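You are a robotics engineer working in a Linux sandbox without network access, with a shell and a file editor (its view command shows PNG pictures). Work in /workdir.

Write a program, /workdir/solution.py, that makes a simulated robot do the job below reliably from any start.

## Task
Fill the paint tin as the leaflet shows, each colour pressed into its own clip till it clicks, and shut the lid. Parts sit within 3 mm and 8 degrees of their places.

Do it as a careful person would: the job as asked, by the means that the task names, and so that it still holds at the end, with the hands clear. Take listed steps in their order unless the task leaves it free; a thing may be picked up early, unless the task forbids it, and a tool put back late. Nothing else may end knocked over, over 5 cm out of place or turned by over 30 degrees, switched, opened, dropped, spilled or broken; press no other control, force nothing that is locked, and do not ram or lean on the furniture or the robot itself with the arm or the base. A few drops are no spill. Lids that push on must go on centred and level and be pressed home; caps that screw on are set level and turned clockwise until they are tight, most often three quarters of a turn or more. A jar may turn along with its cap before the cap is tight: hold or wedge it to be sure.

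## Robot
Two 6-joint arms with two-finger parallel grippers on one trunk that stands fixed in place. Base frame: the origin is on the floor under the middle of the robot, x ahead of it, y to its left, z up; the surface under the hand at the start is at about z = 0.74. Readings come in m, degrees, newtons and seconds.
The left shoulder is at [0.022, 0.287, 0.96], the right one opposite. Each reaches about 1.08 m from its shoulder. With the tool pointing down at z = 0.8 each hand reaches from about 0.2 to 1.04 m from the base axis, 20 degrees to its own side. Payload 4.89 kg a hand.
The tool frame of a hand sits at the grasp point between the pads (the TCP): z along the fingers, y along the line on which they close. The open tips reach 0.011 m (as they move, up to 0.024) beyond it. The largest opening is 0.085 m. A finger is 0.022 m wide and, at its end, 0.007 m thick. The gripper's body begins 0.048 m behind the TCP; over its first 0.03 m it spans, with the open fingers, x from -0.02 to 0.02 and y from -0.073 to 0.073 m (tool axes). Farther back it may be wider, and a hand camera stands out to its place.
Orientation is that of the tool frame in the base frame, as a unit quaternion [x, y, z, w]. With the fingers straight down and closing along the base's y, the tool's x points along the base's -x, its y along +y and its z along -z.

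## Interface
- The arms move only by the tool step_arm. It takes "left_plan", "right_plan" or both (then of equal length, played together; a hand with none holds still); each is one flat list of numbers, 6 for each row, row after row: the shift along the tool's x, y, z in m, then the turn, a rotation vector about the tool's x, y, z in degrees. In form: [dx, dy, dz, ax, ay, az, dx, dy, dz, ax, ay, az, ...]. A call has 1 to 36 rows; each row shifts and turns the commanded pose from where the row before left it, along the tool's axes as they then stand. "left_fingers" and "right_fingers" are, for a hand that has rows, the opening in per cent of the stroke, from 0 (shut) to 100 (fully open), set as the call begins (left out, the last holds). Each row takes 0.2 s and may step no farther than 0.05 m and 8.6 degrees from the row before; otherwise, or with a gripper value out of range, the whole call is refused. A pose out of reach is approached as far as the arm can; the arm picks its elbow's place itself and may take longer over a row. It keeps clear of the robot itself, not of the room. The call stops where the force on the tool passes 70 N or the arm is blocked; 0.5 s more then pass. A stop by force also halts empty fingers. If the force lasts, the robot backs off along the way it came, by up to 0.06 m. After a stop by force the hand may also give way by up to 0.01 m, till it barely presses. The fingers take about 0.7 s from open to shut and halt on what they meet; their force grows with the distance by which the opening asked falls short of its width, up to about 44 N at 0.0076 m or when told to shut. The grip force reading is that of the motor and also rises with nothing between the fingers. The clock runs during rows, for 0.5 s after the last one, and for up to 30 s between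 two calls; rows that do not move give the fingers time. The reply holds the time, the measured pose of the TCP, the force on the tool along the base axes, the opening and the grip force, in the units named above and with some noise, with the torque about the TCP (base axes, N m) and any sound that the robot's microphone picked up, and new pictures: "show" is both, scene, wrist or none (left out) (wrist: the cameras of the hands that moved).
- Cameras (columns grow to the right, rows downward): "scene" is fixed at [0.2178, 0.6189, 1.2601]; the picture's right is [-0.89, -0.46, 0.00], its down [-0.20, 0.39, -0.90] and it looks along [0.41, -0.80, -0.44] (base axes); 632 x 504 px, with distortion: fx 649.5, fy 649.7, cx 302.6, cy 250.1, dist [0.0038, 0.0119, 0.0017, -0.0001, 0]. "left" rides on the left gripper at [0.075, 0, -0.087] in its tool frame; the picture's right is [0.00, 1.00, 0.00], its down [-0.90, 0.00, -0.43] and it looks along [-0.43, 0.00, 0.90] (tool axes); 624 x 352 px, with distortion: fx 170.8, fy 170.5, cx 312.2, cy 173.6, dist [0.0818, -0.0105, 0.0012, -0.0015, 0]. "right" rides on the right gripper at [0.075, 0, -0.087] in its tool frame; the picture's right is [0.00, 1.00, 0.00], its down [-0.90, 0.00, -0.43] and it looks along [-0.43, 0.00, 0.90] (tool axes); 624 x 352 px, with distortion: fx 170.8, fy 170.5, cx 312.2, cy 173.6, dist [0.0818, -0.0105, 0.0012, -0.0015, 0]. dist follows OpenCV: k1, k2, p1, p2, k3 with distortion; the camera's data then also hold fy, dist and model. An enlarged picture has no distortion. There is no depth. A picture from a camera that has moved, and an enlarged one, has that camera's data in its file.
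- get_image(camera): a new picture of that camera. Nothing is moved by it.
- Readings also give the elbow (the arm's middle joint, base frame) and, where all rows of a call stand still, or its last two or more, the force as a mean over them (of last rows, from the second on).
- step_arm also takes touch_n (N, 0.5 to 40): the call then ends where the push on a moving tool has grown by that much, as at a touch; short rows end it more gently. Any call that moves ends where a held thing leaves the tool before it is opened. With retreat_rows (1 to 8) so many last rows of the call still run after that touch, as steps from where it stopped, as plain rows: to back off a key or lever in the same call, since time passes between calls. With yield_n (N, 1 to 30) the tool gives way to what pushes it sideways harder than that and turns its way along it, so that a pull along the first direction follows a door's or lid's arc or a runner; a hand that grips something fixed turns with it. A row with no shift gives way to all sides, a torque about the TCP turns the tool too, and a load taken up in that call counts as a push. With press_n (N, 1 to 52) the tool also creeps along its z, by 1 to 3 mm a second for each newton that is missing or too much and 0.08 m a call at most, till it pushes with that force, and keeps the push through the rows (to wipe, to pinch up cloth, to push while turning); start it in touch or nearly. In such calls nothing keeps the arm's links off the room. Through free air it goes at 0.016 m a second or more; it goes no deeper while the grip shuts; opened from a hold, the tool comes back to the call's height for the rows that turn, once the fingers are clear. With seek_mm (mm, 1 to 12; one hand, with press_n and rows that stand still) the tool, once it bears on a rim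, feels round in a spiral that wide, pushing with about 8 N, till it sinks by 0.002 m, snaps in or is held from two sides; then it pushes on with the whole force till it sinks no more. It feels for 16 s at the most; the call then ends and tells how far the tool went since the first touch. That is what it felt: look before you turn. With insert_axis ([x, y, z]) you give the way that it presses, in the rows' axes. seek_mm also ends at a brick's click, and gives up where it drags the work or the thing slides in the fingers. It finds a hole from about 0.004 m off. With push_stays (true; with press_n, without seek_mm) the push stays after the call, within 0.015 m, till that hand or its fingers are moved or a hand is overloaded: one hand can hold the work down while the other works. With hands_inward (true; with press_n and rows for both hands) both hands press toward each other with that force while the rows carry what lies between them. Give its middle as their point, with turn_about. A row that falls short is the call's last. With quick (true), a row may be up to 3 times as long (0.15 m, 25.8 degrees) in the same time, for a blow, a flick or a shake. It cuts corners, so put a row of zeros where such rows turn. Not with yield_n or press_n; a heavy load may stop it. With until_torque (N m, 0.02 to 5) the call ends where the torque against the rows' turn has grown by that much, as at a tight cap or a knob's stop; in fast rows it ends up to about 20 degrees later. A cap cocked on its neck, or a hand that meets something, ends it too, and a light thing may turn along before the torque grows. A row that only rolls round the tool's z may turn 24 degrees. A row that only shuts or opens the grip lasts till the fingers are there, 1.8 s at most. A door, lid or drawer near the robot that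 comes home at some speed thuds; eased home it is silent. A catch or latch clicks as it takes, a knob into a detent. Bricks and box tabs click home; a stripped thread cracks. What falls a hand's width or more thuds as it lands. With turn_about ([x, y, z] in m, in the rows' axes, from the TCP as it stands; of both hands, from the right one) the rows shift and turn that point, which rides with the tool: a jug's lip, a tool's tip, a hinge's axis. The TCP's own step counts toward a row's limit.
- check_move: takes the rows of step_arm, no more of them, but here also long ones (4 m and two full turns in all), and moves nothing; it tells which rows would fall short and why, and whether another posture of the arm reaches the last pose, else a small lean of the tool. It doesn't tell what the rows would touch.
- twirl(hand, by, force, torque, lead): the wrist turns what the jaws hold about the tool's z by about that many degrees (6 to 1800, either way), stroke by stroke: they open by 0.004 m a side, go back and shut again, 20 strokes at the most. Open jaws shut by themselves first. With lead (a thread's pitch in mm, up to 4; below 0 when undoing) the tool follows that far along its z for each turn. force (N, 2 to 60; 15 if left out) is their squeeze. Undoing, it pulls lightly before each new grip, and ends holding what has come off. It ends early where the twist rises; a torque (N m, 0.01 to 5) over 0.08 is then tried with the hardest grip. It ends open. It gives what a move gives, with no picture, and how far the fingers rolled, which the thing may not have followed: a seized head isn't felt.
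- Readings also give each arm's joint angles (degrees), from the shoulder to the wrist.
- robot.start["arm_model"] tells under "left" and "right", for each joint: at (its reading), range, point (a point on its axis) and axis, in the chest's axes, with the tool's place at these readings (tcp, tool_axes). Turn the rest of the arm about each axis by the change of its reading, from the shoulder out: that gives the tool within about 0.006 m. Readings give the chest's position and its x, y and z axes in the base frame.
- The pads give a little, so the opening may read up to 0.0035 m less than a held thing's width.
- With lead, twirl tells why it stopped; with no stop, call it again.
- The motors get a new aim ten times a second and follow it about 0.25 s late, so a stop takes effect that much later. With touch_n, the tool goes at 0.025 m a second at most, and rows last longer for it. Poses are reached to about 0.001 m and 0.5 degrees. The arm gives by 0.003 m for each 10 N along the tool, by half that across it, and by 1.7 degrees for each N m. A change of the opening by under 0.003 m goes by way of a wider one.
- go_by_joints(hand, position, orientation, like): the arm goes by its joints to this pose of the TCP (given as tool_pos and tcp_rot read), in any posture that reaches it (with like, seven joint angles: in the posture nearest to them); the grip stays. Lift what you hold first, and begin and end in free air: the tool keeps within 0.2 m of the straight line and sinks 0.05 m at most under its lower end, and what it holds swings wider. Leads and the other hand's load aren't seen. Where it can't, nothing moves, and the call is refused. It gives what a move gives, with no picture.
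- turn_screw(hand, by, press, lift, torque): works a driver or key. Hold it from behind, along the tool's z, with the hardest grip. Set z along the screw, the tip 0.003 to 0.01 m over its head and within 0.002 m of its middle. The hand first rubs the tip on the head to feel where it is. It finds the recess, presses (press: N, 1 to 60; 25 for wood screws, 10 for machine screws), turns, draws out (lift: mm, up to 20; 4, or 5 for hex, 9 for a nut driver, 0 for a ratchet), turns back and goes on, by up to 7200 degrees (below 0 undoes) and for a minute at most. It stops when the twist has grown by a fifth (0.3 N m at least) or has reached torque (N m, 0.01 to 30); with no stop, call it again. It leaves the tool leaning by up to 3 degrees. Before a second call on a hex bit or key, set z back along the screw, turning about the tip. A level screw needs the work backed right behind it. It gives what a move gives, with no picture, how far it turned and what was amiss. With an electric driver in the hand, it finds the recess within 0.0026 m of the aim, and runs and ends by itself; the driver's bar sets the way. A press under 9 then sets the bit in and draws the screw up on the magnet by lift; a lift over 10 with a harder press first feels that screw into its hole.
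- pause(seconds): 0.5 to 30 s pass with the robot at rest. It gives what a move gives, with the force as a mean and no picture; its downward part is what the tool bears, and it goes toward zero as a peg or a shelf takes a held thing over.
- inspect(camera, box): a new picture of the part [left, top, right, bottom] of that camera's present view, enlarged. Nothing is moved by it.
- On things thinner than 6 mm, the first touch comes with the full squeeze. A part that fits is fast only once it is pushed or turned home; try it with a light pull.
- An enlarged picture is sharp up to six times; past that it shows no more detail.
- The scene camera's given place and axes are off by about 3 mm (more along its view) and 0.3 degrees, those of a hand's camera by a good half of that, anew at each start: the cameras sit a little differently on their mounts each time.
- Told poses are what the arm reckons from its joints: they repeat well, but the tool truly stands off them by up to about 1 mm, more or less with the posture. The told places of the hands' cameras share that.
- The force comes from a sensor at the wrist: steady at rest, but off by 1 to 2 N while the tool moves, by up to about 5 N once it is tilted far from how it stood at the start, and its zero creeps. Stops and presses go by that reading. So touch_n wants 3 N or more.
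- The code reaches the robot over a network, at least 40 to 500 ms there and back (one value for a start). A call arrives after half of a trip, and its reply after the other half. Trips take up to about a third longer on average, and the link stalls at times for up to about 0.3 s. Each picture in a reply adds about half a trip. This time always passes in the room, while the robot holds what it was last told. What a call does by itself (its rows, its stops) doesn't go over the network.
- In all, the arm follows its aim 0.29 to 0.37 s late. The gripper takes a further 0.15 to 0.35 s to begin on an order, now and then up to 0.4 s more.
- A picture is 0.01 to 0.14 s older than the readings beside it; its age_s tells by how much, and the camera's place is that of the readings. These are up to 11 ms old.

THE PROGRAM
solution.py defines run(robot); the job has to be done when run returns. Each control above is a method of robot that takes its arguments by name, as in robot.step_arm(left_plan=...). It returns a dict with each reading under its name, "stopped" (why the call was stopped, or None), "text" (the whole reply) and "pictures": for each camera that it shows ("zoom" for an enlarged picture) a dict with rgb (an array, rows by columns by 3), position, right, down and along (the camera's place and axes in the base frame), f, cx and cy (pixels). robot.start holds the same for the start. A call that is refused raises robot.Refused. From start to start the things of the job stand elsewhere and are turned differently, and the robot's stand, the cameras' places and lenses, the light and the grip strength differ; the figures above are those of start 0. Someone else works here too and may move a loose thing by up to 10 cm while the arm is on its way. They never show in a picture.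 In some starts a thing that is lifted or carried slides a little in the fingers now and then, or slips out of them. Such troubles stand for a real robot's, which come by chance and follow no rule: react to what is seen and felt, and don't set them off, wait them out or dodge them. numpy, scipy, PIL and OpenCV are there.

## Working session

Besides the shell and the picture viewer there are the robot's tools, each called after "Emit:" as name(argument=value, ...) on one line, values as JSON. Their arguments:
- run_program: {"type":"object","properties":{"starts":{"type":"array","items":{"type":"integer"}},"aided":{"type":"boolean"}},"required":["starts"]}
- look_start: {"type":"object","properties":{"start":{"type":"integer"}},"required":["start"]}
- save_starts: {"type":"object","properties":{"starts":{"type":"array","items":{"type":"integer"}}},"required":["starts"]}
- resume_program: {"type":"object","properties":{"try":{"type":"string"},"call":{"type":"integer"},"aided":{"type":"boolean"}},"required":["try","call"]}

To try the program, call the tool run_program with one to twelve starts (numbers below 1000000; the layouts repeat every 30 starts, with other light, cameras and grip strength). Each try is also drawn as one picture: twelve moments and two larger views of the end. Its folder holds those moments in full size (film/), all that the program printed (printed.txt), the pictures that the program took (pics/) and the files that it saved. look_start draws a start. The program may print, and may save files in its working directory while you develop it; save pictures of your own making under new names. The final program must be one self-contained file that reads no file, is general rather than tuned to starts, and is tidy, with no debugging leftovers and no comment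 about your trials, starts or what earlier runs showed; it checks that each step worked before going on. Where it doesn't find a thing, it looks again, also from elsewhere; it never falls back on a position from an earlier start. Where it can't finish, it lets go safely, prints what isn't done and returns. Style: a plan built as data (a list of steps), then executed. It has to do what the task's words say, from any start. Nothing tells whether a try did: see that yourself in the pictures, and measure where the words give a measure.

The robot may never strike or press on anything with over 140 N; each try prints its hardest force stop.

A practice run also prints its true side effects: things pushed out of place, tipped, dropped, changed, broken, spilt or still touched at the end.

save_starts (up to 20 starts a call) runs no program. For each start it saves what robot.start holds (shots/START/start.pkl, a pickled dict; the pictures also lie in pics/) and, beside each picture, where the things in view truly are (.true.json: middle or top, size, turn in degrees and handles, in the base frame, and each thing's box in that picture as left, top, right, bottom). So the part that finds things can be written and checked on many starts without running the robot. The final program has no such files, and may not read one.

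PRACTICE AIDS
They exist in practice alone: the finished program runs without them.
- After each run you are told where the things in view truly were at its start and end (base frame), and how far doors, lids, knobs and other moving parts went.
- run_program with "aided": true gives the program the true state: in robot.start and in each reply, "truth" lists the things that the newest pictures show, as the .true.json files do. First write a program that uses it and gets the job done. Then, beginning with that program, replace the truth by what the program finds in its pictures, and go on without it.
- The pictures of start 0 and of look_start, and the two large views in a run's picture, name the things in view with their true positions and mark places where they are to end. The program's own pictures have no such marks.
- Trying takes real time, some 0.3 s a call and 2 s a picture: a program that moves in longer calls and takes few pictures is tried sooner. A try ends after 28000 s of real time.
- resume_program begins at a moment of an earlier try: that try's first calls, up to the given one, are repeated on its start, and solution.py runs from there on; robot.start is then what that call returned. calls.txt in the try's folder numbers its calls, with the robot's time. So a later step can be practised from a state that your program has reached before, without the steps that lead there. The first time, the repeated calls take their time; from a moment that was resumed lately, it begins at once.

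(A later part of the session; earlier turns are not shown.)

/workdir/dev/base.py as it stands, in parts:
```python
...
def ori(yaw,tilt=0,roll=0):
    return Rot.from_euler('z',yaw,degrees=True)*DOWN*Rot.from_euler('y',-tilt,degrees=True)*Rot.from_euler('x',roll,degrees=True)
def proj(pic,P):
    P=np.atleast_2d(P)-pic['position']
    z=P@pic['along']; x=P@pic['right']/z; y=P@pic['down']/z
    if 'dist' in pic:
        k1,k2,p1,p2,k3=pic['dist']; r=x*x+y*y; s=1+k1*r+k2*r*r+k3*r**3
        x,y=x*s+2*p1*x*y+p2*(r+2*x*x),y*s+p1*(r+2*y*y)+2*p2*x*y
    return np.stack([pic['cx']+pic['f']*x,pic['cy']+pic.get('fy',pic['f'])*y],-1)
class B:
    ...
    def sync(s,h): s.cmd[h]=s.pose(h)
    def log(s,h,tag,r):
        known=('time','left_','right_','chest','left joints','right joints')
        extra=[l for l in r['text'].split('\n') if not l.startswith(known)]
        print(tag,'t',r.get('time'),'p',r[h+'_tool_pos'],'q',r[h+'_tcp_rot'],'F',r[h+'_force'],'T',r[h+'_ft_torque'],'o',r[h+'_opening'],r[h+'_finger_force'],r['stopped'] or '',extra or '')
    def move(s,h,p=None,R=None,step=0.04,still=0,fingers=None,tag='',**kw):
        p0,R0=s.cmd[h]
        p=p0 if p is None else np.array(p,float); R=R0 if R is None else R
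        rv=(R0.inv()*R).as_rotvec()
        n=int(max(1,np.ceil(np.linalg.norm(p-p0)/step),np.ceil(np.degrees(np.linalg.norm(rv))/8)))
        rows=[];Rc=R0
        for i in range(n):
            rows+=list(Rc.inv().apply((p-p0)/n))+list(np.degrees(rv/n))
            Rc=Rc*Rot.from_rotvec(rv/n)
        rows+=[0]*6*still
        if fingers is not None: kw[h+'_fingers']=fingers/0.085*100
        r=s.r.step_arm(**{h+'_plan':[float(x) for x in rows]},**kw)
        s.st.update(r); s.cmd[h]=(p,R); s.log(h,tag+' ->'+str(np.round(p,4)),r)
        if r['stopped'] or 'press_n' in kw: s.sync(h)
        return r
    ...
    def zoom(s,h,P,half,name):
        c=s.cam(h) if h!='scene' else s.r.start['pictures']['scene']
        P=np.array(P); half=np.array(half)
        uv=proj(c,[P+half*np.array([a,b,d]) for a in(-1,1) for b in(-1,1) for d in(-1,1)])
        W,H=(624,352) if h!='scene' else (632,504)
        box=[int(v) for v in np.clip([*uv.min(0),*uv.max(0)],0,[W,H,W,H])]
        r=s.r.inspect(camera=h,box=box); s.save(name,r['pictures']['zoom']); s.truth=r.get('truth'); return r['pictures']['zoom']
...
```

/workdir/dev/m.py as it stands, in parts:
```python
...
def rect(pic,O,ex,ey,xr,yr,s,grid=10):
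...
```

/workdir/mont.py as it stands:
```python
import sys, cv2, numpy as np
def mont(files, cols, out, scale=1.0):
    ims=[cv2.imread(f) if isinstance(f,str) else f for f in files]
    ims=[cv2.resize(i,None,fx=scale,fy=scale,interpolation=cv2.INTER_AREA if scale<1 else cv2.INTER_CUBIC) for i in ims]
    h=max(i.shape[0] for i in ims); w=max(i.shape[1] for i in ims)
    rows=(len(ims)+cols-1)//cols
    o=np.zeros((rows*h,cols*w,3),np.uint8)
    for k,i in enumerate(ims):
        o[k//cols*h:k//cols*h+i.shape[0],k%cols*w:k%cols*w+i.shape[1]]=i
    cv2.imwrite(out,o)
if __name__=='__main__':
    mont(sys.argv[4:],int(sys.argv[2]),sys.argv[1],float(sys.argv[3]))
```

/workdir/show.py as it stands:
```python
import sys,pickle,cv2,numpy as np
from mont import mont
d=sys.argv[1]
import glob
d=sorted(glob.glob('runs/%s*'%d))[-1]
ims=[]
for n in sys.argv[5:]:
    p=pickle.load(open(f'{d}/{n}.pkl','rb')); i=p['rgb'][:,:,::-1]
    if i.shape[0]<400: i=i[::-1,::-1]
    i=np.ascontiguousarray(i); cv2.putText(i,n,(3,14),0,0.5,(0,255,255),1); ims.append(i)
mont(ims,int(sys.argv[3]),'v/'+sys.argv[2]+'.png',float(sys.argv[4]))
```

View /workdir/v/a.png

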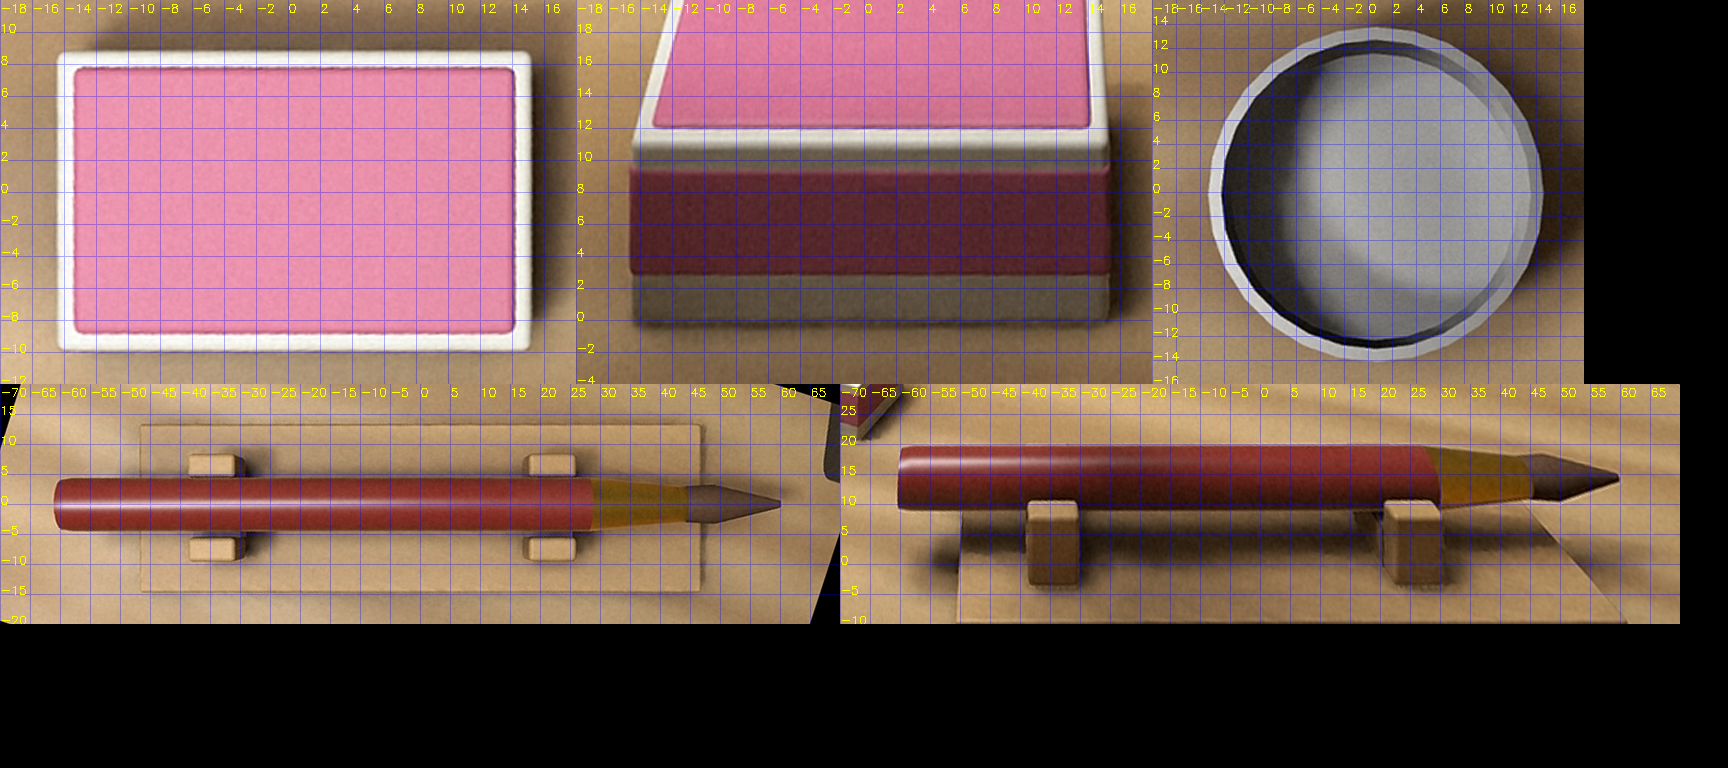

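```bash
cd /workdir; mkdir -p src; cat > src/a_geometry.py <<'E'
"""Fill the travel paint tin as its leaflet shows and shut the lid.

Lengths are in mm and angles in degrees, except in what goes to or comes from the robot.
Poses are 4x4 matrices. The tin's frame lies on the table under the middle of its tray,
with x toward the pockets of pad and dipper, and y toward the hinge.
"""
from dataclasses import dataclass

import cv2
import numpy as np
from scipy import ndimage
from scipy.optimize import least_squares, linear_sum_assignment
from scipy.spatial.transform import Rotation

# ---------------------------------------------------------------- poses


def pose(x=0.0, y=0.0, z=0.0, yaw=0.0):
    return twist([x, y, z, 0.0, 0.0, yaw])


def twist(values):
    """The pose of a shift and a rotation vector."""
    result = np.eye(4)
    result[:3, :3] = Rotation.from_rotvec(values[3:6], degrees=True).as_matrix()
    result[:3, 3] = values[:3]
    return result


def untwist(frame):
    return np.r_[frame[:3, 3], Rotation.from_matrix(frame[:3, :3]).as_rotvec(degrees=True)]


def inverse(frame):
    return np.linalg.inv(frame)


def apply(frame, points):
    return np.asarray(points, float) @ frame[:3, :3].T + frame[:3, 3]


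def yaw_of(frame):
    return np.degrees(np.arctan2(-frame[0, 1], frame[1, 1]))


def lean_of(frame):
    return np.degrees(np.arccos(np.clip(abs(frame[2, 2]), 0, 1)))


def raised(frame, height):
    return pose(z=height) @ frame


def apart(first, second):
    return np.linalg.norm(first[:2, 3] - second[:2, 3])


def wrap(angle, period=360.0):
    return (angle + period / 2) % period - period / 2


# ---------------------------------------------------------------- pictures


class View:
    """A picture with its camera; mount is the camera's true pose in its told frame."""

    def __init__(self, picture, mount=None):
        self.rgb = picture['rgb'].astype(np.float32)
        self.focal = np.array([picture['f'], picture.get('fy', picture['f'])])
        self.middle = np.array([picture['cx'], picture['cy']])
        self.dist = picture.get('dist')
        self.size = np.array(self.rgb.shape[1::-1])
        axes = np.column_stack([picture['right'], picture['down'], picture['along']])
        self.told = np.eye(4)
        self.told[:3, :3] = Rotation.from_matrix(axes).as_matrix()
        self.told[:3, 3] = 1000 * np.asarray(picture['position'])
        self.frame = self.told if mount is None else self.told @ mount

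    def project(self, points, frame=None):
        local = apply(inverse(self.frame if frame is None else frame), points)
        depth = np.maximum(local[..., 2], 1e-3)
        x, y = np.clip(local[..., 0] / depth, -2.2, 2.2), np.clip(local[..., 1] / depth, -1.5, 1.5)
        if self.dist is not None:
            k1, k2, p1, p2, k3 = self.dist
            r = x * x + y * y
            gain = 1 + r * (k1 + r * (k2 + r * k3))
            x, y = (x * gain + 2 * p1 * x * y + p2 * (r + 2 * x * x),
                    y * gain + p1 * (r + 2 * y * y) + 2 * p2 * x * y)
        return np.stack([x, y], -1) * self.focal + self.middle

    def contains(self, points):
        pixels = self.project(points)
        return ((pixels > 1) & (pixels < self.size - 2)).all(-1)

    def sample(self, points):
        """Colours at a grid of points in the room."""
        pixels = self.project(points).astype(np.float32).reshape(len(points), -1, 2)
        colours = cv2.remap(self.rgb, pixels[..., 0], pixels[..., 1], cv2.INTER_CUBIC,
                            borderMode=cv2.BORDER_REPLICATE)
        return colours.reshape(points.shape)

    def pixel_size(self, point):
        return apply(inverse(self.frame), point)[2] / self.focal[0]

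    def hides(self, boxes, points):
        """Which points lie behind one of the boxes, each a (middle pose, half sizes)."""
        hidden = np.zeros(points.shape[:-1], bool)
        for frame, half in boxes:
            eye = apply(inverse(frame), self.frame[:3, 3])
            ray = apply(inverse(frame), points) - eye + 1e-9
            first, second = (-np.asarray(half) - eye) / ray, (np.asarray(half) - eye) / ray
            enter, leave = np.minimum(first, second).max(-1), np.maximum(first, second).min(-1)
            hidden |= (enter < leave) & (enter < 1) & (leave > 0)
        return hidden


# ---------------------------------------------------------------- fitting outlines
# An outline has one row for each point on an edge: x, y, z, the level normal's x and y,
# and whether a wall drops from the edge on the normal's side.


def rectangle(x, y, z, half_x, half_y, side=1, wall=True, spacing=5.0, margin=2.5):
    rows = []
    for sign in (-1, 1):
        for t in np.linspace(-1, 1, int(2 * half_y / spacing) + 1) * (half_y - margin):
            rows.append([x + sign * half_x, y + t, z, side * sign, 0, wall])
        for t in np.linspace(-1, 1, int(2 * half_x / spacing) + 1) * (half_x - margin):
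            rows.append([x + t, y + sign * half_y, z, 0, side * sign, wall])
    return np.array(rows, float)


def circle(x, y, z, radius, side=1, wall=True, count=32):
    angles = np.linspace(0, 2 * np.pi, count, endpoint=False)
    return np.array([[x + radius * c, y + radius * s, z, side * c, side * s, wall]
                     for c, s in zip(np.cos(angles), np.sin(angles))], float)


def edge_profiles(view, frame, outline, reach):
    """Offsets along the normals, and the colours' step there for each point of an outline."""
    points, normals = apply(frame, outline[:, :3]), outline[:, 3:5] @ frame[:3, :2].T
    step = view.pixel_size(points.mean(0)) / 3
    count = int(reach / step) + 4
    offsets = np.arange(-count, count + 1) * step
    sideways = np.cross(frame[:3, 2], normals)[:, None, None] * np.linspace(-1.2, 1.2, 7)[:, None]
    grid = points[:, None, None] + normals[:, None, None] * offsets[:, None, None] + sideways
    slopes = ndimage.gaussian_filter1d(view.sample(grid).mean(2), 2.0, axis=1, order=1, mode='nearest')
    return offsets, 3 * np.linalg.norm(slopes, axis=2)


def in_sight(view, frame, outline, boxes):
    points = apply(frame, outline[:, :3])
    return outline[view.contains(points) & ~view.hides(boxes, points)]


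def search_outline(view, frame, outline, reach, turn, boxes=()):
    """The shift and turn in the outline's plane that lay it best on the picture's edges."""
    outline = in_sight(view, frame, outline, boxes)
    if len(outline) < 8:
        return frame
    radius = np.linalg.norm(outline[:, :2], axis=1).max()
    step = max(view.pixel_size(frame[:3, 3]), 0.25)
    offsets, strength = edge_profiles(view, frame, outline, 1.5 * reach + radius * np.radians(turn))
    strength = np.sqrt(ndimage.gaussian_filter1d(strength, 0.5 * step / (offsets[1] - offsets[0]), axis=1))
    line = np.arange(-int(reach / step), int(reach / step) + 1) * step
    shifts = np.stack(np.meshgrid(line, line), -1).reshape(-1, 2)
    lever = outline[:, 0] * outline[:, 4] - outline[:, 1] * outline[:, 3]
    along, rows, found = shifts @ outline[:, 3:5].T, np.arange(len(outline)), []
    for yaw in np.linspace(-turn, turn, 2 * int(radius * np.radians(turn) / step / 1.5) + 1):
        index = np.rint((along + lever * np.radians(yaw) - offsets[0]) / (offsets[1] - offsets[0]))
        score = strength[rows, np.clip(index.astype(int), 0, len(offsets) - 1)].sum(1)
        found.append((score.max(), *shifts[score.argmax()], yaw))
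    _, x, y, yaw = max(found)
    return frame @ pose(x, y, 0, yaw)


@dataclass
class Match:
    """Points of an outline, paired with the edges found for them in a view."""
    view: View
    frame: np.ndarray
    points: np.ndarray
    pixels: np.ndarray
    normals: np.ndarray
    sought: int

    def errors(self, frame, camera=None):
        return ((self.view.project(apply(frame, self.points), camera) - self.pixels) * self.normals).sum(1)

    def share(self, within=0.3):
        """The part of the outline in sight that has an edge within so many mm."""
        limit = max(0.7, within / self.view.pixel_size(self.frame[:3, 3]))
        return np.sum(abs(self.errors(self.frame)) < limit) / max(self.sought, 12)


def match_outline(view, frame, outline, reach, boxes):
    outline = in_sight(view, frame, outline, boxes)
    to_eye = apply(inverse(frame), view.frame[:3, 3]) - outline[:, :3]
    wall_shows = (to_eye[:, :2] * outline[:, 3:5]).sum(1) > -0.01 * to_eye[:, 2]
    outline = outline[~(wall_shows & (outline[:, 5] > 0))]
    if not len(outline):
        return Match(view, frame, np.zeros((0, 3)), np.zeros((0, 2)), np.zeros((0, 2)), 0)
    offsets, strength = edge_profiles(view, frame, outline, reach)
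    peak = strength[:, 2:-2].argmax(1) + 2
    before, top, after = (strength[np.arange(len(peak)), peak + k] for k in (-1, 0, 1))
    good = (top > 4) & (top >= before) & (top >= after)
    fraction = 0.5 * (after - before) / np.maximum(2 * top - before - after, 1e-6)
    offset = offsets[peak] + np.clip(fraction, -1, 1) * (offsets[1] - offsets[0])
    normals = np.c_[outline[:, 3:5], np.zeros(len(outline))]
    edge = outline[:, :3] + normals * offset[:, None]
    pixels = view.project(apply(frame, edge))
    run = view.project(apply(frame, edge + np.cross([0, 0, 1], normals))) - pixels
    across = np.c_[run[:, 1], -run[:, 0]] / np.maximum(np.linalg.norm(run, axis=1), 1e-9)[:, None]
    return Match(view, frame, outline[good, :3], pixels[good], across[good], len(outline))


FLAT, LEVEL, FREE = (0, 1, 5), (0, 1, 2, 5), (0, 1, 2, 3, 4, 5)


def fit_outline(view, frame, outline, free, boxes=(), reaches=(0.9, 0.5, 0.35)):
    """Refine those of a pose's six freedoms that are named in free."""
    def moved(values):
        change = np.zeros(6)
        change[list(free)] = values
        return frame @ twist(change)

    for reach in reaches:
        match = match_outline(view, frame, outline, reach, boxes)
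        if len(match.points) < 8:
            break
        solved = least_squares(lambda v: np.r_[match.errors(moved(v)), 0.1 * v], np.zeros(len(free)),
                               loss='soft_l1', f_scale=0.25, max_nfev=20)
        frame = match.frame = moved(solved.x)
    return match
E
cat > dev/e2.py <<'E'
TABLE=740.
RIM=9.
SLOTS=[(-74+22.4*i,y) for y in (33,-33) for i in range(6)]
TRAY=np.vstack([rectangle(0,0,RIM,94,58),rectangle(0,0,RIM,91,55,-1),
  *[rectangle(x,y,RIM-1,9.8,15.3,-1,spacing=7) for x,y in SLOTS],*[rectangle(-18,y,RIM-1,69,18.1,spacing=7) for y in (33,-33)],
  rectangle(72,30,RIM-1,14,18,-1),rectangle(72,30,RIM-1,17,21),rectangle(72,-30,RIM-1,18,18),circle(72,-30,RIM-1,14.6,-1)])
FACE=rectangle(0,0,0,8.3,13.8,wall=False,spacing=1.5,margin=2.2)
FLIP=twist([0,0,0,0,180,0])
np.set_printoptions(precision=2,suppress=True,linewidth=200)
def T(b,h):
    p,R=b.pose(h); t=np.eye(4); t[:3,:3]=R.as_matrix(); t[:3,3]=p*1000; return t
def C(b,h):
    p,R=b.cmd[h]; t=np.eye(4); t[:3,:3]=R.as_matrix(); t[:3,3]=p*1000; return t
def go(b,t,**kw): return b.move('right',t[:3,3]/1000,Rot.from_matrix(t[:3,:3]),**kw)
def run(robot):
    b=B(robot); h='right'
    cam=inverse(T(b,h))@View(robot.start['pictures'][h]).told
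    mount=inverse(cam)@pose(1.1,1.2,.4)@cam
    b.move('left',[0.55,0.6,1.1],ori(0))
    b.move(h,[0.56,-0.27,0.775],ori(0),fingers=0.0,still=3)
    b.move(h,[0.56,-0.27,0.755],step=.001,touch_n=4,tag='table')
    b.move(h,[0.56,-0.27,0.82],fingers=.045)
    tin=pose(764.9,-85.2,TABLE,-88.65)
    seated=[]
    for i,(x,y,yaw) in enumerate([(633,-264,74),(507,-242,32)]):
        blk=pose(x,y,TABLE+11.7,yaw)
        go(b,blk@pose(0,0,60)@FLIP,fingers=.045,still=2)
        v=View(b.zoom(h,blk[:3,3]/1000,[.025,.025,.005],'b%d'%i),mount)
        m=fit_outline(v,search_outline(v,blk,np.vstack([FACE,rectangle(0,0,-.4,9.4,14.9,spacing=1.5)]),3,4),FACE,LEVEL); print('block',untwist(m.frame),m.share())
        blk=m.frame; blk[2,3]=TABLE
        grasp=pose(0,0,24+6.5)@FLIP
        go(b,blk@grasp,step=.015,still=1)
        b.move(h,fingers=0,tag='close')
        def inhand(n):
            v=View(b.zoom(h,apply(T(b,h),[0,0,19])/1000,[.018,.018,.005],n),mount)
            tool=v.told@inverse(cam); f=tool@inverse(grasp)@pose(z=11.7)
            f=search_outline(v,f,np.vstack([FACE,rectangle(0,0,-.4,9.4,14.9,spacing=1.5)]),3,4)
            for fr in (FREE,LEVEL):
                m=fit_outline(v,f,FACE,fr); r=inverse(tool)@m.frame@pose(z=-11.7); print('inhand',untwist(grasp@r),m.share())
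            return r
        inhand('g%d'%i)
        go(b,raised(blk@grasp,40))
        slot=pose(*SLOTS[i],3,180)
        go(b,tin@pose(0,-60,40)@slot@grasp)
        go(b,tin@pose(0,-3,16)@slot@grasp,still=2)
        held=inhand('h%d'%i)
        for up,back in((7,0),(6.5,0)):
            v=View(b.zoom(h,apply(tin,[-30,0,8])/1000,[.062,.07,.001],'t%d'%i),mount); tool=v.told@inverse(cam)
            boxes=[(tool@pose(z=5),(13,31,28))]+seated
            f=search_outline(v,tin,TRAY,2,.5,boxes)
            for fr in (FREE,LEVEL):
                m=fit_outline(v,f,TRAY,fr,boxes); print('tin',untwist(inverse(tin)@m.frame),m.share(),m.sought,'blk in slot',untwist(inverse(m.frame@slot)@tool@held))
            want=m.frame@pose(z=up)@slot@inverse(held)
            go(b,C(b,h)@inverse(tool)@want,step=.004,still=2,tag='align')
        go(b,raised(C(b,h),-9),step=.0007,touch_n=4,tag='in')
        b.zoom(h,apply(T(b,h),[0,0,24])/1000,[.022,.022,.005],'i%d'%i)
        for n in (8,15,25):
            b.move(h,still=5,press_n=n,tag='press%d'%n)
        inhand('j%d'%i)
        b.move(h,fingers=.034,tag='open')
        go(b,tin@pose(0,-15,30)@slot@grasp,step=.01,still=2)
        v=View(b.zoom(h,apply(tin,[-30,0,8])/1000,[.062,.07,.001],'k%d'%i),mount)
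        seated.append((tin@slot@pose(z=6),(11,16.5,7)))
        m=fit_outline(v,search_outline(v,tin,TRAY,2,.5,seated),TRAY,LEVEL,seated); print('tin',untwist(inverse(tin)@m.frame),m.share())
        f=m.frame@slot@pose(z=11.7); m=fit_outline(v,f,FACE,FREE); print('seated',untwist(inverse(f)@m.frame),m.share())
        go(b,tin@pose(0,-90,50)@slot@grasp)
E
cat src/a_geometry.py dev/base.py dev/e2.py > solution.py
```

```text
(no output)
```

Emit:
run_program(starts=[0], aided=true)

```text
start 0: the program ran to its end; ended at 85 s after 50 calls; force stops 0; side effects: none; picture: runs/005_start0/film.png
truly, at the start (base frame, m): paint tin middle [0.765, -0.085, 0.747], turned -89.0 degrees; travel brush middle [0.631, -0.16, 0.754], turned -72.0 degrees; dabbing pad middle [0.767, 0.213, 0.747], turned -9.0 degrees; water dipper middle [0.559, -0.358, 0.747], turned -146.0 degrees; watercolour block middle [0.633, -0.264, 0.746], turned -106.0 degrees; watercolour block middle [0.798, 0.096, 0.746], turned 51.0 degrees; watercolour block middle [0.507, -0.242, 0.746], turned -148.0 degrees; watercolour block middle [0.649, -0.067, 0.746], turned -5.0 degrees; watercolour block middle [0.751, -0.237, 0.746], turned -95.0 degrees; watercolour block middle [0.787, -0.292, 0.746], turned -30.0 degrees; watercolour block middle [0.531, 0.099, 0.746], turned -133.0 degrees; watercolour block middle [0.806, -0.382, 0.746], turned 149.0 degrees; watercolour block middle [0.638, 0.021, 0.746], turned -68.0 degrees; watercolour block middle [0.735, -0.307, 0.746], turned -38.0 degrees; watercolour block middle [0.653, 0.14, 0.746], turned 122.0 degrees; watercolour block middle [0.589, 0.029, 0.746], turned 179.0 degrees
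truly, at the end (base frame, m): paint tin middle [0.759, -0.084, 0.747], turned -86.0 degrees; travel brush middle [0.631, -0.16, 0.754], turned -72.0 degrees; dabbing pad middle [0.767, 0.213, 0.747], turned -9.0 degrees; water dipper middle [0.559, -0.358, 0.747], turned -146.0 degrees; watercolour block middle [0.749, -0.016, 0.757], turned -168.0 degrees; watercolour block middle [0.798, 0.096, 0.746], turned 51.0 degrees; watercolour block middle [0.765, -0.03, 0.763], turned -87.0 degrees; watercolour block middle [0.649, -0.067, 0.746], turned -5.0 degrees; watercolour block middle [0.751, -0.237, 0.746], turned -95.0 degrees; watercolour block middle [0.787, -0.292, 0.746], turned -30.0 degrees; watercolour block middle [0.531, 0.099, 0.746], turned -133.0 degrees; watercolour block middle [0.806, -0.382, 0.746], turned 149.0 degrees; watercolour block middle [0.638, 0.021, 0.746], turned -68.0 degrees; watercolour block middle [0.735, -0.307, 0.746], turned -38.0 degrees; watercolour block middle [0.653, 0.14, 0.746], turned 122.0 degrees; watercolour block middle [0.589, 0.029, 0.746], turned 179.0 degrees
.17   0.66  17.67   0.69] 0.6774193548387096
inhand [-6.48 -0.23  7.   -0.    0.    0.08] 0.6451612903225806
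tin [ 0.79 -0.38 -0.77 -0.26  0.75  1.47] 0.6114649681528662 157 blk in slot [-5.33 -0.08 18.14 -0.26  0.15 -1.5 ]
tin [1.09 0.3  0.52 0.   0.   1.37] 0.4935897435897436 156 blk in slot [-5.24  0.58 17.31 -0.   -0.6  -1.4 ]
align ->[ 0.79 -0.03  0.78] t 66.2 p [0.7947, -0.0288, 0.7724] q [0.724, -0.69, 0.007, 0.003] F [-3.2, -6.2, 13.0] T [-0.09, -0.07, -0.01] o 0.03 42.5  
tin [ 0.92 -0.17 -0.39 -0.17  0.68  1.16] 0.42424242424242425 165 blk in slot [-2.42  0.72  6.01 -0.46  1.43  0.24]
tin [0.89 0.17 0.24 0.   0.   1.29] 0.47878787878787876 165 blk in slot [-2.62  0.93  5.87 -0.29  0.75  0.11]
align ->[ 0.79 -0.03  0.78] t 68.4 p [0.7958, -0.0259, 0.7728] q [0.722, -0.692, 0.0, -0.002] F [-3.3, -5.2, 12.3] T [-0.11, -0.23, -0.06] o 0.03 43.1  
in ->[ 0.79 -0.03  0.77] t 70.4 p [0.7959, -0.0254, 0.7732] q [0.722, -0.692, -0.002, 0.001] F [-0.8, -1.4, 3.1] T [-0.06, -0.13, 0.03] o 0.03 42.8 stopped in row 6 (right hand): the force on the tool changed by as much as was asked; the commanded pose now lies on the row's line, as far along as the tool got ["stopped in row 6 (right hand): the force on the tool changed by as much as was asked; the commanded pose now lies on the row's line, as far along as the tool got"]
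press8 ->[ 0.8  -0.03  0.77] t 73.1 p [0.796, -0.0254, 0.773] q [0.724, -0.69, -0.001, -0.001] F [-0.3, -2.0, 7.4] T [0.01, -0.23, -0.02] o 0.03 43.2  
press15 ->[ 0.8  -0.03  0.77] t 75.3 p [0.796, -0.0254, 0.7728] q [0.723, -0.691, 0.0, -0.002] F [-2.5, -3.0, 14.8] T [-0.01, -0.23, -0.02] o 0.03 42.6  
press25 ->[ 0.8  -0.03  0.77] t 77.5 p [0.796, -0.0253, 0.7726] q [0.723, -0.691, 0.002, -0.003] F [-5.8, -4.2, 24.2] T [-0.04, -0.3, -0.03] o 0.03 42.9  
inhand [-8.09  0.22  7.91  3.89  3.53  2.71] 0.7096774193548387
inhand [-6.52 -0.24  7.05 -0.   -0.    0.1 ] 0.6290322580645161
open ->[ 0.8  -0.03  0.77] t 80.6 p [0.796, -0.0257, 0.7731] q [0.723, -0.691, 0.003, -0.003] F [-0.7, -1.3, 0.1] T [-0.1, -0.11, 0.03] o 0.0337 0.1  
 ->[ 0.78 -0.03  0.8 ] t 82.8 p [0.781, -0.0326, 0.7901] q [0.718, -0.696, -0.005, 0.006] F [-0.4, 0.8, -0.4] T [-0.1, -0.1, 0.0] o 0.0337 0.3  
tin [-0.67 -2.03 -0.7   0.    0.    1.02] 0.36082474226804123
seated [-3.46  0.65  6.71 -0.16  6.42 -0.78] 0.27419354838709675
 ->[ 0.71 -0.04  0.82] t 84.8 p [0.7064, -0.0344, 0.8116] q [0.718, -0.697, -0.004, 0.005] F [0.2, 0.8, -0.8] T [-0.11, 0.03, 0.01] o 0.0337 0.0
```

```bash
cd /workdir; cut -c1-260 runs/005*/printed.txt | sed 's/q \[[^]]*\]//; s/->\[[^]]*\]//' | head -48; python3 show.py 005 a 3 1 g0 t0 i0 t1 j1 k1
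```

```text
  t 3.2 p [0.5507, 0.6001, 1.1008]  F [-0.1, -0.4, -0.3] T [0.05, -0.02, 0.0] o 0.0851 0.1  
  t 6.2 p [0.5594, -0.2703, 0.7751]  F [-0.7, 0.4, -0.2] T [-0.06, -0.09, 0.0] o 0.0 31.6  
table  t 9.8 p [0.5597, -0.2706, 0.7637]  F [-0.2, 0.3, 0.8] T [-0.05, -0.03, 0.01] o 0.0 31.2 stopped in row 14 (right hand): the force on the tool changed by as much as was asked; the commanded pose now lies on th
  t 11.2 p [0.5604, -0.2691, 0.8199]  F [-0.7, 0.1, -0.4] T [-0.03, -0.11, -0.01] o 0.0449 0.1  
  t 14.6 p [0.6335, -0.2632, 0.8118]  F [-0.6, 0.2, 0.1] T [-0.05, -0.08, -0.01] o 0.0449 0.0  
block [ 632.72 -265.03  752.96    0.      0.     73.97] 1.0
  t 16.9 p [0.6329, -0.2646, 0.7705]  F [-0.5, 0.3, 0.5] T [-0.04, -0.08, 0.0] o 0.0449 0.1  
close  t 18.5 p [0.6329, -0.2646, 0.7707]  F [-0.5, 0.5, 0.3] T [-0.06, -0.1, 0.01] o 0.03 43.8  
inhand [ 0.05 -0.2  -0.06  0.12 -0.93 -0.  ] 1.0
inhand [-0.32 -0.22  0.17  0.    0.   -0.07] 1.0
  t 20.6 p [0.6328, -0.2645, 0.8105]  F [-0.3, -0.1, -0.2] T [0.02, -0.05, -0.02] o 0.03 43.5  
  t 23.9 p [0.7366, -0.012, 0.8136]  F [-0.2, 0.1, -0.3] T [-0.01, -0.04, 0.0] o 0.03 43.6  
  t 25.7 p [0.7934, -0.0106, 0.7892]  F [-0.6, 0.4, -0.6] T [-0.06, -0.08, -0.02] o 0.03 43.7  
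inhand [ 0.11 -0.22 -0.12  0.   -1.04  0.02] 1.0
inhand [-0.28 -0.22  0.09  0.   -0.    0.  ] 1.0
tin [ 0.43 -0.06 -0.19 -0.15  0.14  0.06] 0.8633879781420765 183 blk in slot [-0.28  2.97 15.95 -0.31  0.31 -0.38]
tin [ 0.41 -0.07 -0.07  0.    0.    0.09] 0.8633879781420765 183 blk in slot [-0.36  2.88 15.93 -0.16  0.17 -0.41]
align  t 29.8 p [0.7964, -0.01, 0.7802]  F [-0.7, 0.2, -0.3] T [-0.02, -0.12, 0.01] o 0.03 44.2  
tin [ 0.2   0.26 -0.08 -0.17  0.1   0.09] 0.8654970760233918 171 blk in slot [ 0.66 -0.22  7.1  -0.09 -0.17  0.09]
tin [0.2  0.27 0.07 0.   0.   0.1 ] 0.8362573099415205 171 blk in slot [ 0.63 -0.27  6.98  0.08 -0.28  0.07]
align  t 31.9 p [0.796, -0.0101, 0.7792]  F [-0.6, 0.3, -0.3] T [-0.05, -0.1, -0.01] o 0.03 43.4  
in  t 34.6 p [0.796, -0.0108, 0.7761]  F [-0.4, -1.5, 0.9] T [-0.05, 0.0, 0.01] o 0.03 43.4 stopped in row 9 (right hand): the force on the tool changed by as much as was asked; the commanded pose now lies on
press8  t 37.5 p [0.796, -0.0108, 0.7761]  F [-2.1, -2.2, 7.0] T [-0.04, 0.06, 0.0] o 0.03 43.3  
press15  t 39.6 p [0.7961, -0.0107, 0.7761]  F [-3.9, -3.4, 14.6] T [-0.05, 0.18, 0.0] o 0.03 44.4  
press25  t 41.8 p [0.7961, -0.0107, 0.7761]  F [-6.6, -4.4, 24.0] T [-0.1, 0.28, 0.0] o 0.03 43.8  
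inhand [ 1.21 -0.16 -0.03  0.2  -4.96  0.18] 1.0
inhand [-0.28 -0.2   0.09  0.   -0.    0.05] 1.0
open  t 44.9 p [0.7961, -0.0107, 0.7761]  F [-0.3, 0.0, -0.3] T [0.01, -0.04, 0.0] o 0.0337 0.0  
  t 47.1 p [0.7813, -0.0103, 0.7904]  F [0.4, 0.3, -0.2] T [-0.02, -0.05, -0.01] o 0.034 0.1  ['heard: pop']
tin [0.58 0.06 0.07 0.   0.   1.93] 0.6766169154228856
seated [ 1.18 -0.16 -1.85  6.35 -7.84  8.52] 0.3387096774193548
  t 49.1 p [0.7069, -0.0124, 0.8102]  F [-0.2, 0.4, -0.3] T [-0.06, -0.01, -0.02] o 0.0337 0.1  
  t 52.1 p [0.5072, -0.2416, 0.7991]  F [-0.1, 0.8, -0.6] T [-0.12, 0.0, -0.02] o 0.0449 0.0  
block [ 506.12 -242.91  752.53    0.      0.     31.97] 1.0
  t 54.4 p [0.5062, -0.2428, 0.7615]  F [-2.3, 0.2, 10.7] T [-0.06, -0.08, 0.0] o 0.0452 1.9  
close  t 56.4 p [0.5065, -0.2428, 0.7633]  F [-3.2, -0.3, 14.2] T [-0.05, 0.0, -0.03] o 0.03 43.5  
inhand [-5.78 -0.34  6.77 -0.9  -1.9  -0.55] 0.5806451612903226
inhand [-6.48 -0.23  7.    0.    0.   -0.02] 0.6290322580645161
  t 58.4 p [0.5067, -0.243, 0.7981]  F [-0.6, 0.4, -0.6] T [-0.06, -0.09, -0.02] o 0.03 43.2  
  t 61.2 p [0.7368, -0.033, 0.8008]  F [-0.4, 0.3, -0.4] T [-0.04, -0.08, 0.0] o 0.03 43.1  
  t 62.9 p [0.7953, -0.0322, 0.7847]  F [-0.6, -0.7, 14.5] T [0.19, 0.13, -0.03] o 0.03 43.2  
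inhand [-12.99  -0.25   9.17   0.66  17.67   0.69] 0.6774193548387096
inhand [-6.48 -0.23  7.   -0.    0.    0.08] 0.6451612903225806
tin [ 0.79 -0.38 -0.77 -0.26  0.75  1.47] 0.6114649681528662 157 blk in slot [-5.33 -0.08 18.14 -0.26  0.15 -1.5 ]
tin [1.09 0.3  0.52 0.   0.   1.37] 0.4935897435897436 156 blk in slot [-5.24  0.58 17.31 -0.   -0.6  -1.4 ]
align  t 66.2 p [0.7947, -0.0288, 0.7724]  F [-3.2, -6.2, 13.0] T [-0.09, -0.07, -0.01] o 0.03 42.5  
tin [ 0.92 -0.17 -0.39 -0.17  0.68  1.16] 0.42424242424242425 165 blk in slot [-2.42  0.72  6.01 -0.46  1.43  0.24]
tin [0.89 0.17 0.24 0.   0.   1.29] 0.47878787878787876 165 blk in slot [-2.62  0.93  5.87 -0.29  0.75  0.11]
```

View /workdir/v/a.png

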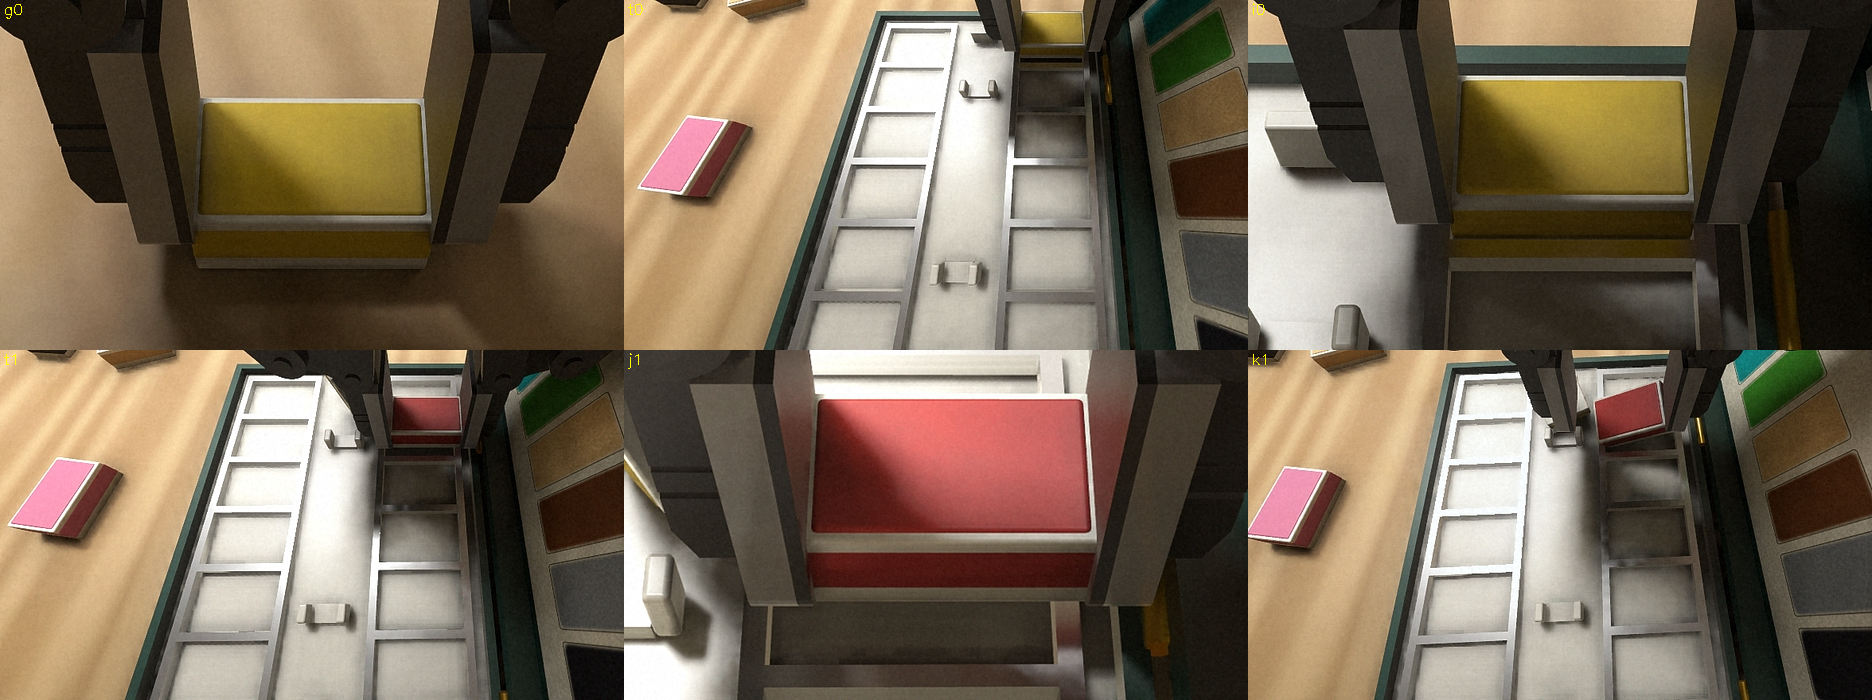

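```bash
cd /workdir; grep -n "heard" runs/005*/printed.txt | sed 's/q \[[^]]*\]//; s/stopped in row[^"]*//g'; cat runs/005*/calls.txt | sed -n 14,24p
```

```text
22:in ->[ 0.8  -0.01  0.77] t 34.6 p [0.796, -0.0108, 0.7761]  F [-0.4, -1.5, 0.9] T [-0.05, 0.0, 0.01] o 0.03 43.4 ""]
29: ->[ 0.78 -0.01  0.8 ] t 47.1 p [0.7813, -0.0103, 0.7904]  F [0.4, 0.3, -0.2] T [-0.02, -0.05, -0.01] o 0.034 0.1  ['heard: pop']
14 26.6 s inspect
15 29.8 s step_arm
16 30.1 s inspect
17 31.9 s step_arm
18 34.6 s step_arm
19 35.1 s inspect
20 37.5 s step_arm
21 39.6 s step_arm
22 41.8 s step_arm
23 42.2 s inspect
24 44.9 s step_arm
```

```bash
cd /workdir; sed -i "s/r\['stopped'\] or '',extra or '')/(r['stopped'] or '')[:18],[e for e in extra if not e.startswith('stopped in')] or '')/; s/tag+' ->'+str(np.round(p,4))/tag/" dev/base.py
sed -n '1,/^def run/p' dev/e2.py | head -n -1 > dev/common.py
cat > dev/e3.py <<'E'
def run(robot):
    robot.start.update(robot.pause(seconds=.5))
    b=B(robot); h='right'
    def tr():
        r=robot.get_image(camera='right'); print(r['text'][:100].replace('\n',' '),[(t['centre'],t['tilt'],t['foot_top_z']) for t in r['truth'] if abs(t['centre'][0]-.79)<.03 and abs(t['centre'][1]+.01)<.03])
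    tr()
    for n in (24,32,40,50):
        b.move(h,still=5,press_n=n,tag='press%d'%n); tr()
    p,R=b.cmd[h]
    for k in range(9):
        b.move(h,b.cmd[h][0]+[0,0,.003],still=2,tag='up')
    tr()
E
cat src/a_geometry.py dev/base.py dev/common.py dev/e3.py > solution.py
python3 - <<'E'
from dev.m import *
c0=np.array([0.7662-.0003,-0.0865-.0001,0.74135]); R=Rot.from_euler('z',-88.62,degrees=True)
ex,ey,ez=R.as_matrix().T
i1=rect(L('004','near1'),c0+ey*.0483,ex,ez,(0,95),(-4,14),12,2)
i2=rect(L('004','near1'),c0-ey*.006,ex,ez,(0,95),(-4,18),12,2)
cv2.imwrite('v/a.png',np.vstack([i1,i2]))
E
```

```text
(no output)
```

Emit:
resume_program(try="005_start0", call=18, aided=true)

```text
start 0: the program ran to its end; ended at 62 s after 20 calls; force stops 0; side effects: paint tin is still touched; paint yellow is still touched; picture: runs/006_start0/film.png
truly, at the start (base frame, m): paint tin middle [0.765, -0.085, 0.747], turned -89.0 degrees; travel brush middle [0.631, -0.16, 0.754], turned -72.0 degrees; dabbing pad middle [0.767, 0.213, 0.747], turned -9.0 degrees; water dipper middle [0.559, -0.358, 0.747], turned -146.0 degrees; watercolour block middle [0.633, -0.264, 0.746], turned -106.0 degrees; watercolour block middle [0.798, 0.096, 0.746], turned 51.0 degrees; watercolour block middle [0.507, -0.242, 0.746], turned -148.0 degrees; watercolour block middle [0.649, -0.067, 0.746], turned -5.0 degrees; watercolour block middle [0.751, -0.237, 0.746], turned -95.0 degrees; watercolour block middle [0.787, -0.292, 0.746], turned -30.0 degrees; watercolour block middle [0.531, 0.099, 0.746], turned -133.0 degrees; watercolour block middle [0.806, -0.382, 0.746], turned 149.0 degrees; watercolour block middle [0.638, 0.021, 0.746], turned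 -68.0 degrees; watercolour block middle [0.735, -0.307, 0.746], turned -38.0 degrees; watercolour block middle [0.653, 0.14, 0.746], turned 122.0 degrees; watercolour block middle [0.589, 0.029, 0.746], turned 179.0 degrees
truly, at the end (base frame, m): paint tin middle [0.765, -0.084, 0.747], turned -89.0 degrees; travel brush middle [0.631, -0.16, 0.754], turned -72.0 degrees; dabbing pad middle [0.767, 0.213, 0.747], turned -9.0 degrees; water dipper middle [0.559, -0.358, 0.747], turned -146.0 degrees; watercolour block middle [0.796, -0.01, 0.752], turned -89.0 degrees; watercolour block middle [0.798, 0.096, 0.746], turned 51.0 degrees; watercolour block middle [0.507, -0.242, 0.746], turned -148.0 degrees; watercolour block middle [0.649, -0.067, 0.746], turned -5.0 degrees; watercolour block middle [0.751, -0.237, 0.746], turned -95.0 degrees; watercolour block middle [0.787, -0.292, 0.746], turned -30.0 degrees; watercolour block middle [0.531, 0.099, 0.746], turned -133.0 degrees; watercolour block middle [0.806, -0.382, 0.746], turned 149.0 degrees; watercolour block middle [0.638, 0.021, 0.746], turned -68.0 degrees; watercolour block middle [0.735, -0.307, 0.746], turned -38.0 degrees; watercolour block middle [0.653, 0.14, 0.746], turned 122.0 degrees; watercolour block middle [0.589, 0.029, 0.746], turned 179.0 degrees
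taken [([0.796, -0.01, 0.752], 0, [0.746, 0.758])]
press24 t 38.8 p [0.7958, -0.0107, 0.7761] q [0.717, -0.697, 0.002, 0.001] F [-6.6, -4.3, 24.0] T [-0.12, 0.26, 0.0] o 0.03 43.6  
taken [([0.796, -0.01, 0.752], 0, [0.746, 0.758])]
press32 t 41.5 p [0.7959, -0.0107, 0.776] q [0.716, -0.698, 0.003, -0.001] F [-8.8, -5.4, 31.4] T [-0.13, 0.28, -0.02] o 0.03 43.6  
taken [([0.796, -0.01, 0.752], 0, [0.746, 0.758])]
press40 t 44.1 p [0.796, -0.01, 0.7725] q [0.717, -0.697, 0.003, -0.001] F [-11.0, -5.9, 38.8] T [-0.2, 0.29, 0.01] o 0.03 44.0  
taken [([0.796, -0.01, 0.752], 0, [0.746, 0.758])]
press50 t 46.8 p [0.7962, -0.0099, 0.7724] q [0.717, -0.697, 0.002, -0.001] F [-9.9, -5.7, 47.9] T [-0.18, 0.51, 0.0] o 0.03 43.6  
taken [([0.796, -0.01, 0.752], 0, [0.746, 0.758])]
up t 48.8 p [0.7963, -0.0099, 0.7724] q [0.716, -0.698, 0.002, -0.001] F [-8.0, -4.9, 42.3] T [-0.19, 0.47, -0.02] o 0.03 44.0  
up t 50.4 p [0.7964, -0.0098, 0.7724] q [0.716, -0.698, 0.002, -0.001] F [-6.6, -4.2, 36.9] T [-0.14, 0.4, 0.0] o 0.03 44.0  
up t 52.0 p [0.7964, -0.0098, 0.7724] q [0.716, -0.698, 0.002, -0.001] F [-5.2, -3.4, 31.3] T [-0.13, 0.33, -0.01] o 0.03 43.9  
up t 53.6 p [0.7965, -0.0098, 0.7724] q [0.716, -0.698, 0.002, -0.001] F [-3.4, -2.5, 25.9] T [-0.13, 0.31, -0.01] o 0.03 43.7  
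up t 55.2 p [0.7965, -0.0098, 0.7724] q [0.716, -0.698, 0.001, 0.0] F [-1.9, -1.7, 20.2] T [-0.12, 0.23, -0.04] o 0.03 43.9  
up t 56.8 p [0.7965, -0.0098, 0.7724] q [0.716, -0.698, 0.001, 0.0] F [-0.4, -0.9, 14.8] T [-0.11, 0.15, -0.01] o 0.03 44.2  
up t 58.4 p [0.7965, -0.0098, 0.7725] q [0.716, -0.698, 0.001, 0.0] F [1.0, -0.4, 9.1] T [-0.06, 0.09, -0.02] o 0.03 44.3  
up t 60.0 p [0.7961, -0.0097, 0.7725] q [0.717, -0.697, 0.002, 0.0] F [1.5, 0.4, 3.6] T [-0.05, -0.01, 0.0] o 0.03 44.4  ['heard: pop']
up t 61.5 p [0.796, -0.0096, 0.7726] q [0.717, -0.697, 0.002, 0.0] F [-0.3, 0.6, 0.2] T [-0.05, -0.05, 0.02] o 0.03 44.0  
taken [([0.796, -0.01, 0.752], 0, [0.746, 0.758])]
```

View /workdir/v/a.png

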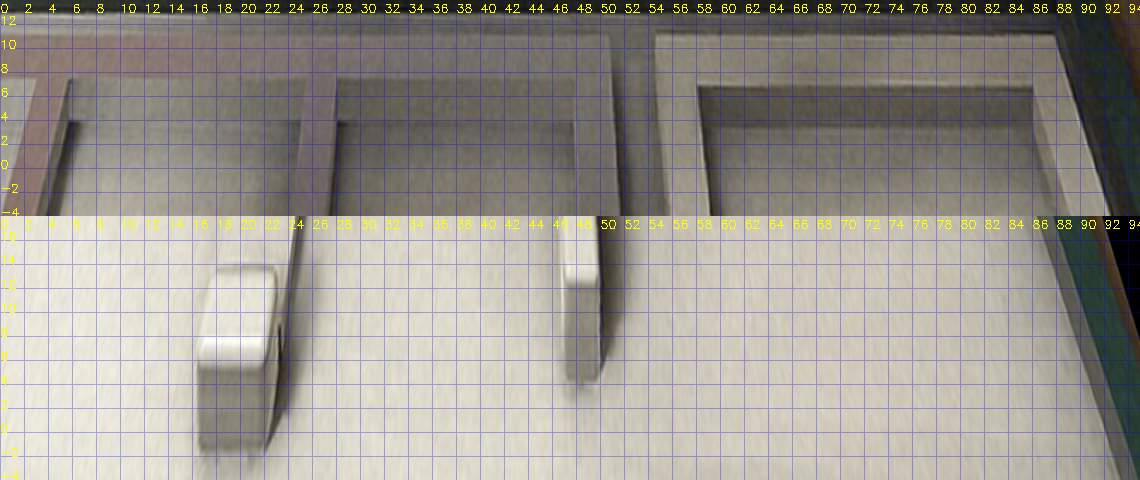

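```bash
cd /workdir; sed -i 's/RIM=9./RIM=10./; s/0,0,0,8.3,13.8/0,0,0,8.4,13.9/' dev/common.py
python3 - <<'E'
s=open('/workdir/dev/base.py').read()
s=s.replace("if r['stopped'] or 'press_n' in kw: s.sync(h)","""if r['stopped']:
            d=(p-p0)/np.linalg.norm(p-p0); s.cmd[h]=(p0+d*((s.pose(h)[0]-p0)@d),R)""")
s=s.replace("        known=(","        if not tag and 'heard' not in r['text']: return\n        known=(").replace("'q',r[h+'_tcp_rot'],","").replace("'T',r[h+'_ft_torque'],","")
open('/workdir/dev/base.py','w').write(s)
E
cat > dev/e3.py <<'E'
def run(robot):
    robot.start.update(robot.pause(seconds=.5))
    b=B(robot); h='right'
    cam=inverse(T(b,h))@View(robot.get_image(camera=h)['pictures'][h]).told
    mount=inverse(cam)@pose(1.1,1.2,-.6)@cam
    tin=pose(764.9,-85.2,TABLE,-88.65); slot=pose(*SLOTS[2],5.5,180); grasp=pose(0,0,24+6.5)@FLIP
    go(b,tin@pose(0,-3,12)@slot@grasp,still=2)
    def measure():
        nonlocal tin
        v=View(b.zoom(h,apply(T(b,h),[0,0,19])/1000,[.018,.018,.005],'h'),mount)
        tool=v.told@inverse(cam); f=tool@inverse(grasp)@pose(z=11.7)
        f=search_outline(v,f,np.vstack([FACE,rectangle(0,0,-.4,9.4,14.9,spacing=1.5)]),3,4)
        m=fit_outline(v,f,FACE,LEVEL); held=inverse(tool)@m.frame@pose(z=-11.7)
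        v=View(b.zoom(h,apply(tin,[-10,0,8])/1000,[.062,.07,.001],'t'),mount); tool=v.told@inverse(cam)
        boxes=[(tool@pose(z=5),(13,31,28))]
        m=fit_outline(v,search_outline(v,tin,TRAY,3,2,boxes),TRAY,LEVEL,boxes)
        print('held',untwist(grasp@held),'tin moved',untwist(inverse(tin)@m.frame),round(m.share(),2)); tin=m.frame
        return held
    for d in ([1,0],[-1,0],[0,1],[0,-1]):
        held=measure()
        for off in (2.0,1.5,1.2,.9,.6,.3,0,-.3):
            want=tin@pose(d[0]*off,d[1]*off,5)@slot@inverse(held)
            c=want
            for k in range(3):
                go(b,raised(c,3)); go(b,c,step=.001,still=1)
                e=want[:3,3]-T(b,h)[:3,3]
                if np.linalg.norm(e[:2])<.15: break
                c=pose(*e)@c
            rel=lambda: untwist(inverse(tin@slot@pose(yaw=180))@T(b,h)@held@pose(yaw=180))
            a=rel()
            r=go(b,raised(C(b,h),-9),step=.0007,touch_n=4)
            print(d,off,a,'->',rel(),r['right_force'])
            if r.get('heard'):
                for k in range(4): go(b,raised(C(b,h),2.5),step=.001,tag='pull')
                break
        go(b,tin@pose(0,-3,12)@slot@grasp,still=2)
E
cat src/a_geometry.py dev/base.py dev/common.py dev/e3.py > solution.py
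```

```text
(no output)
```

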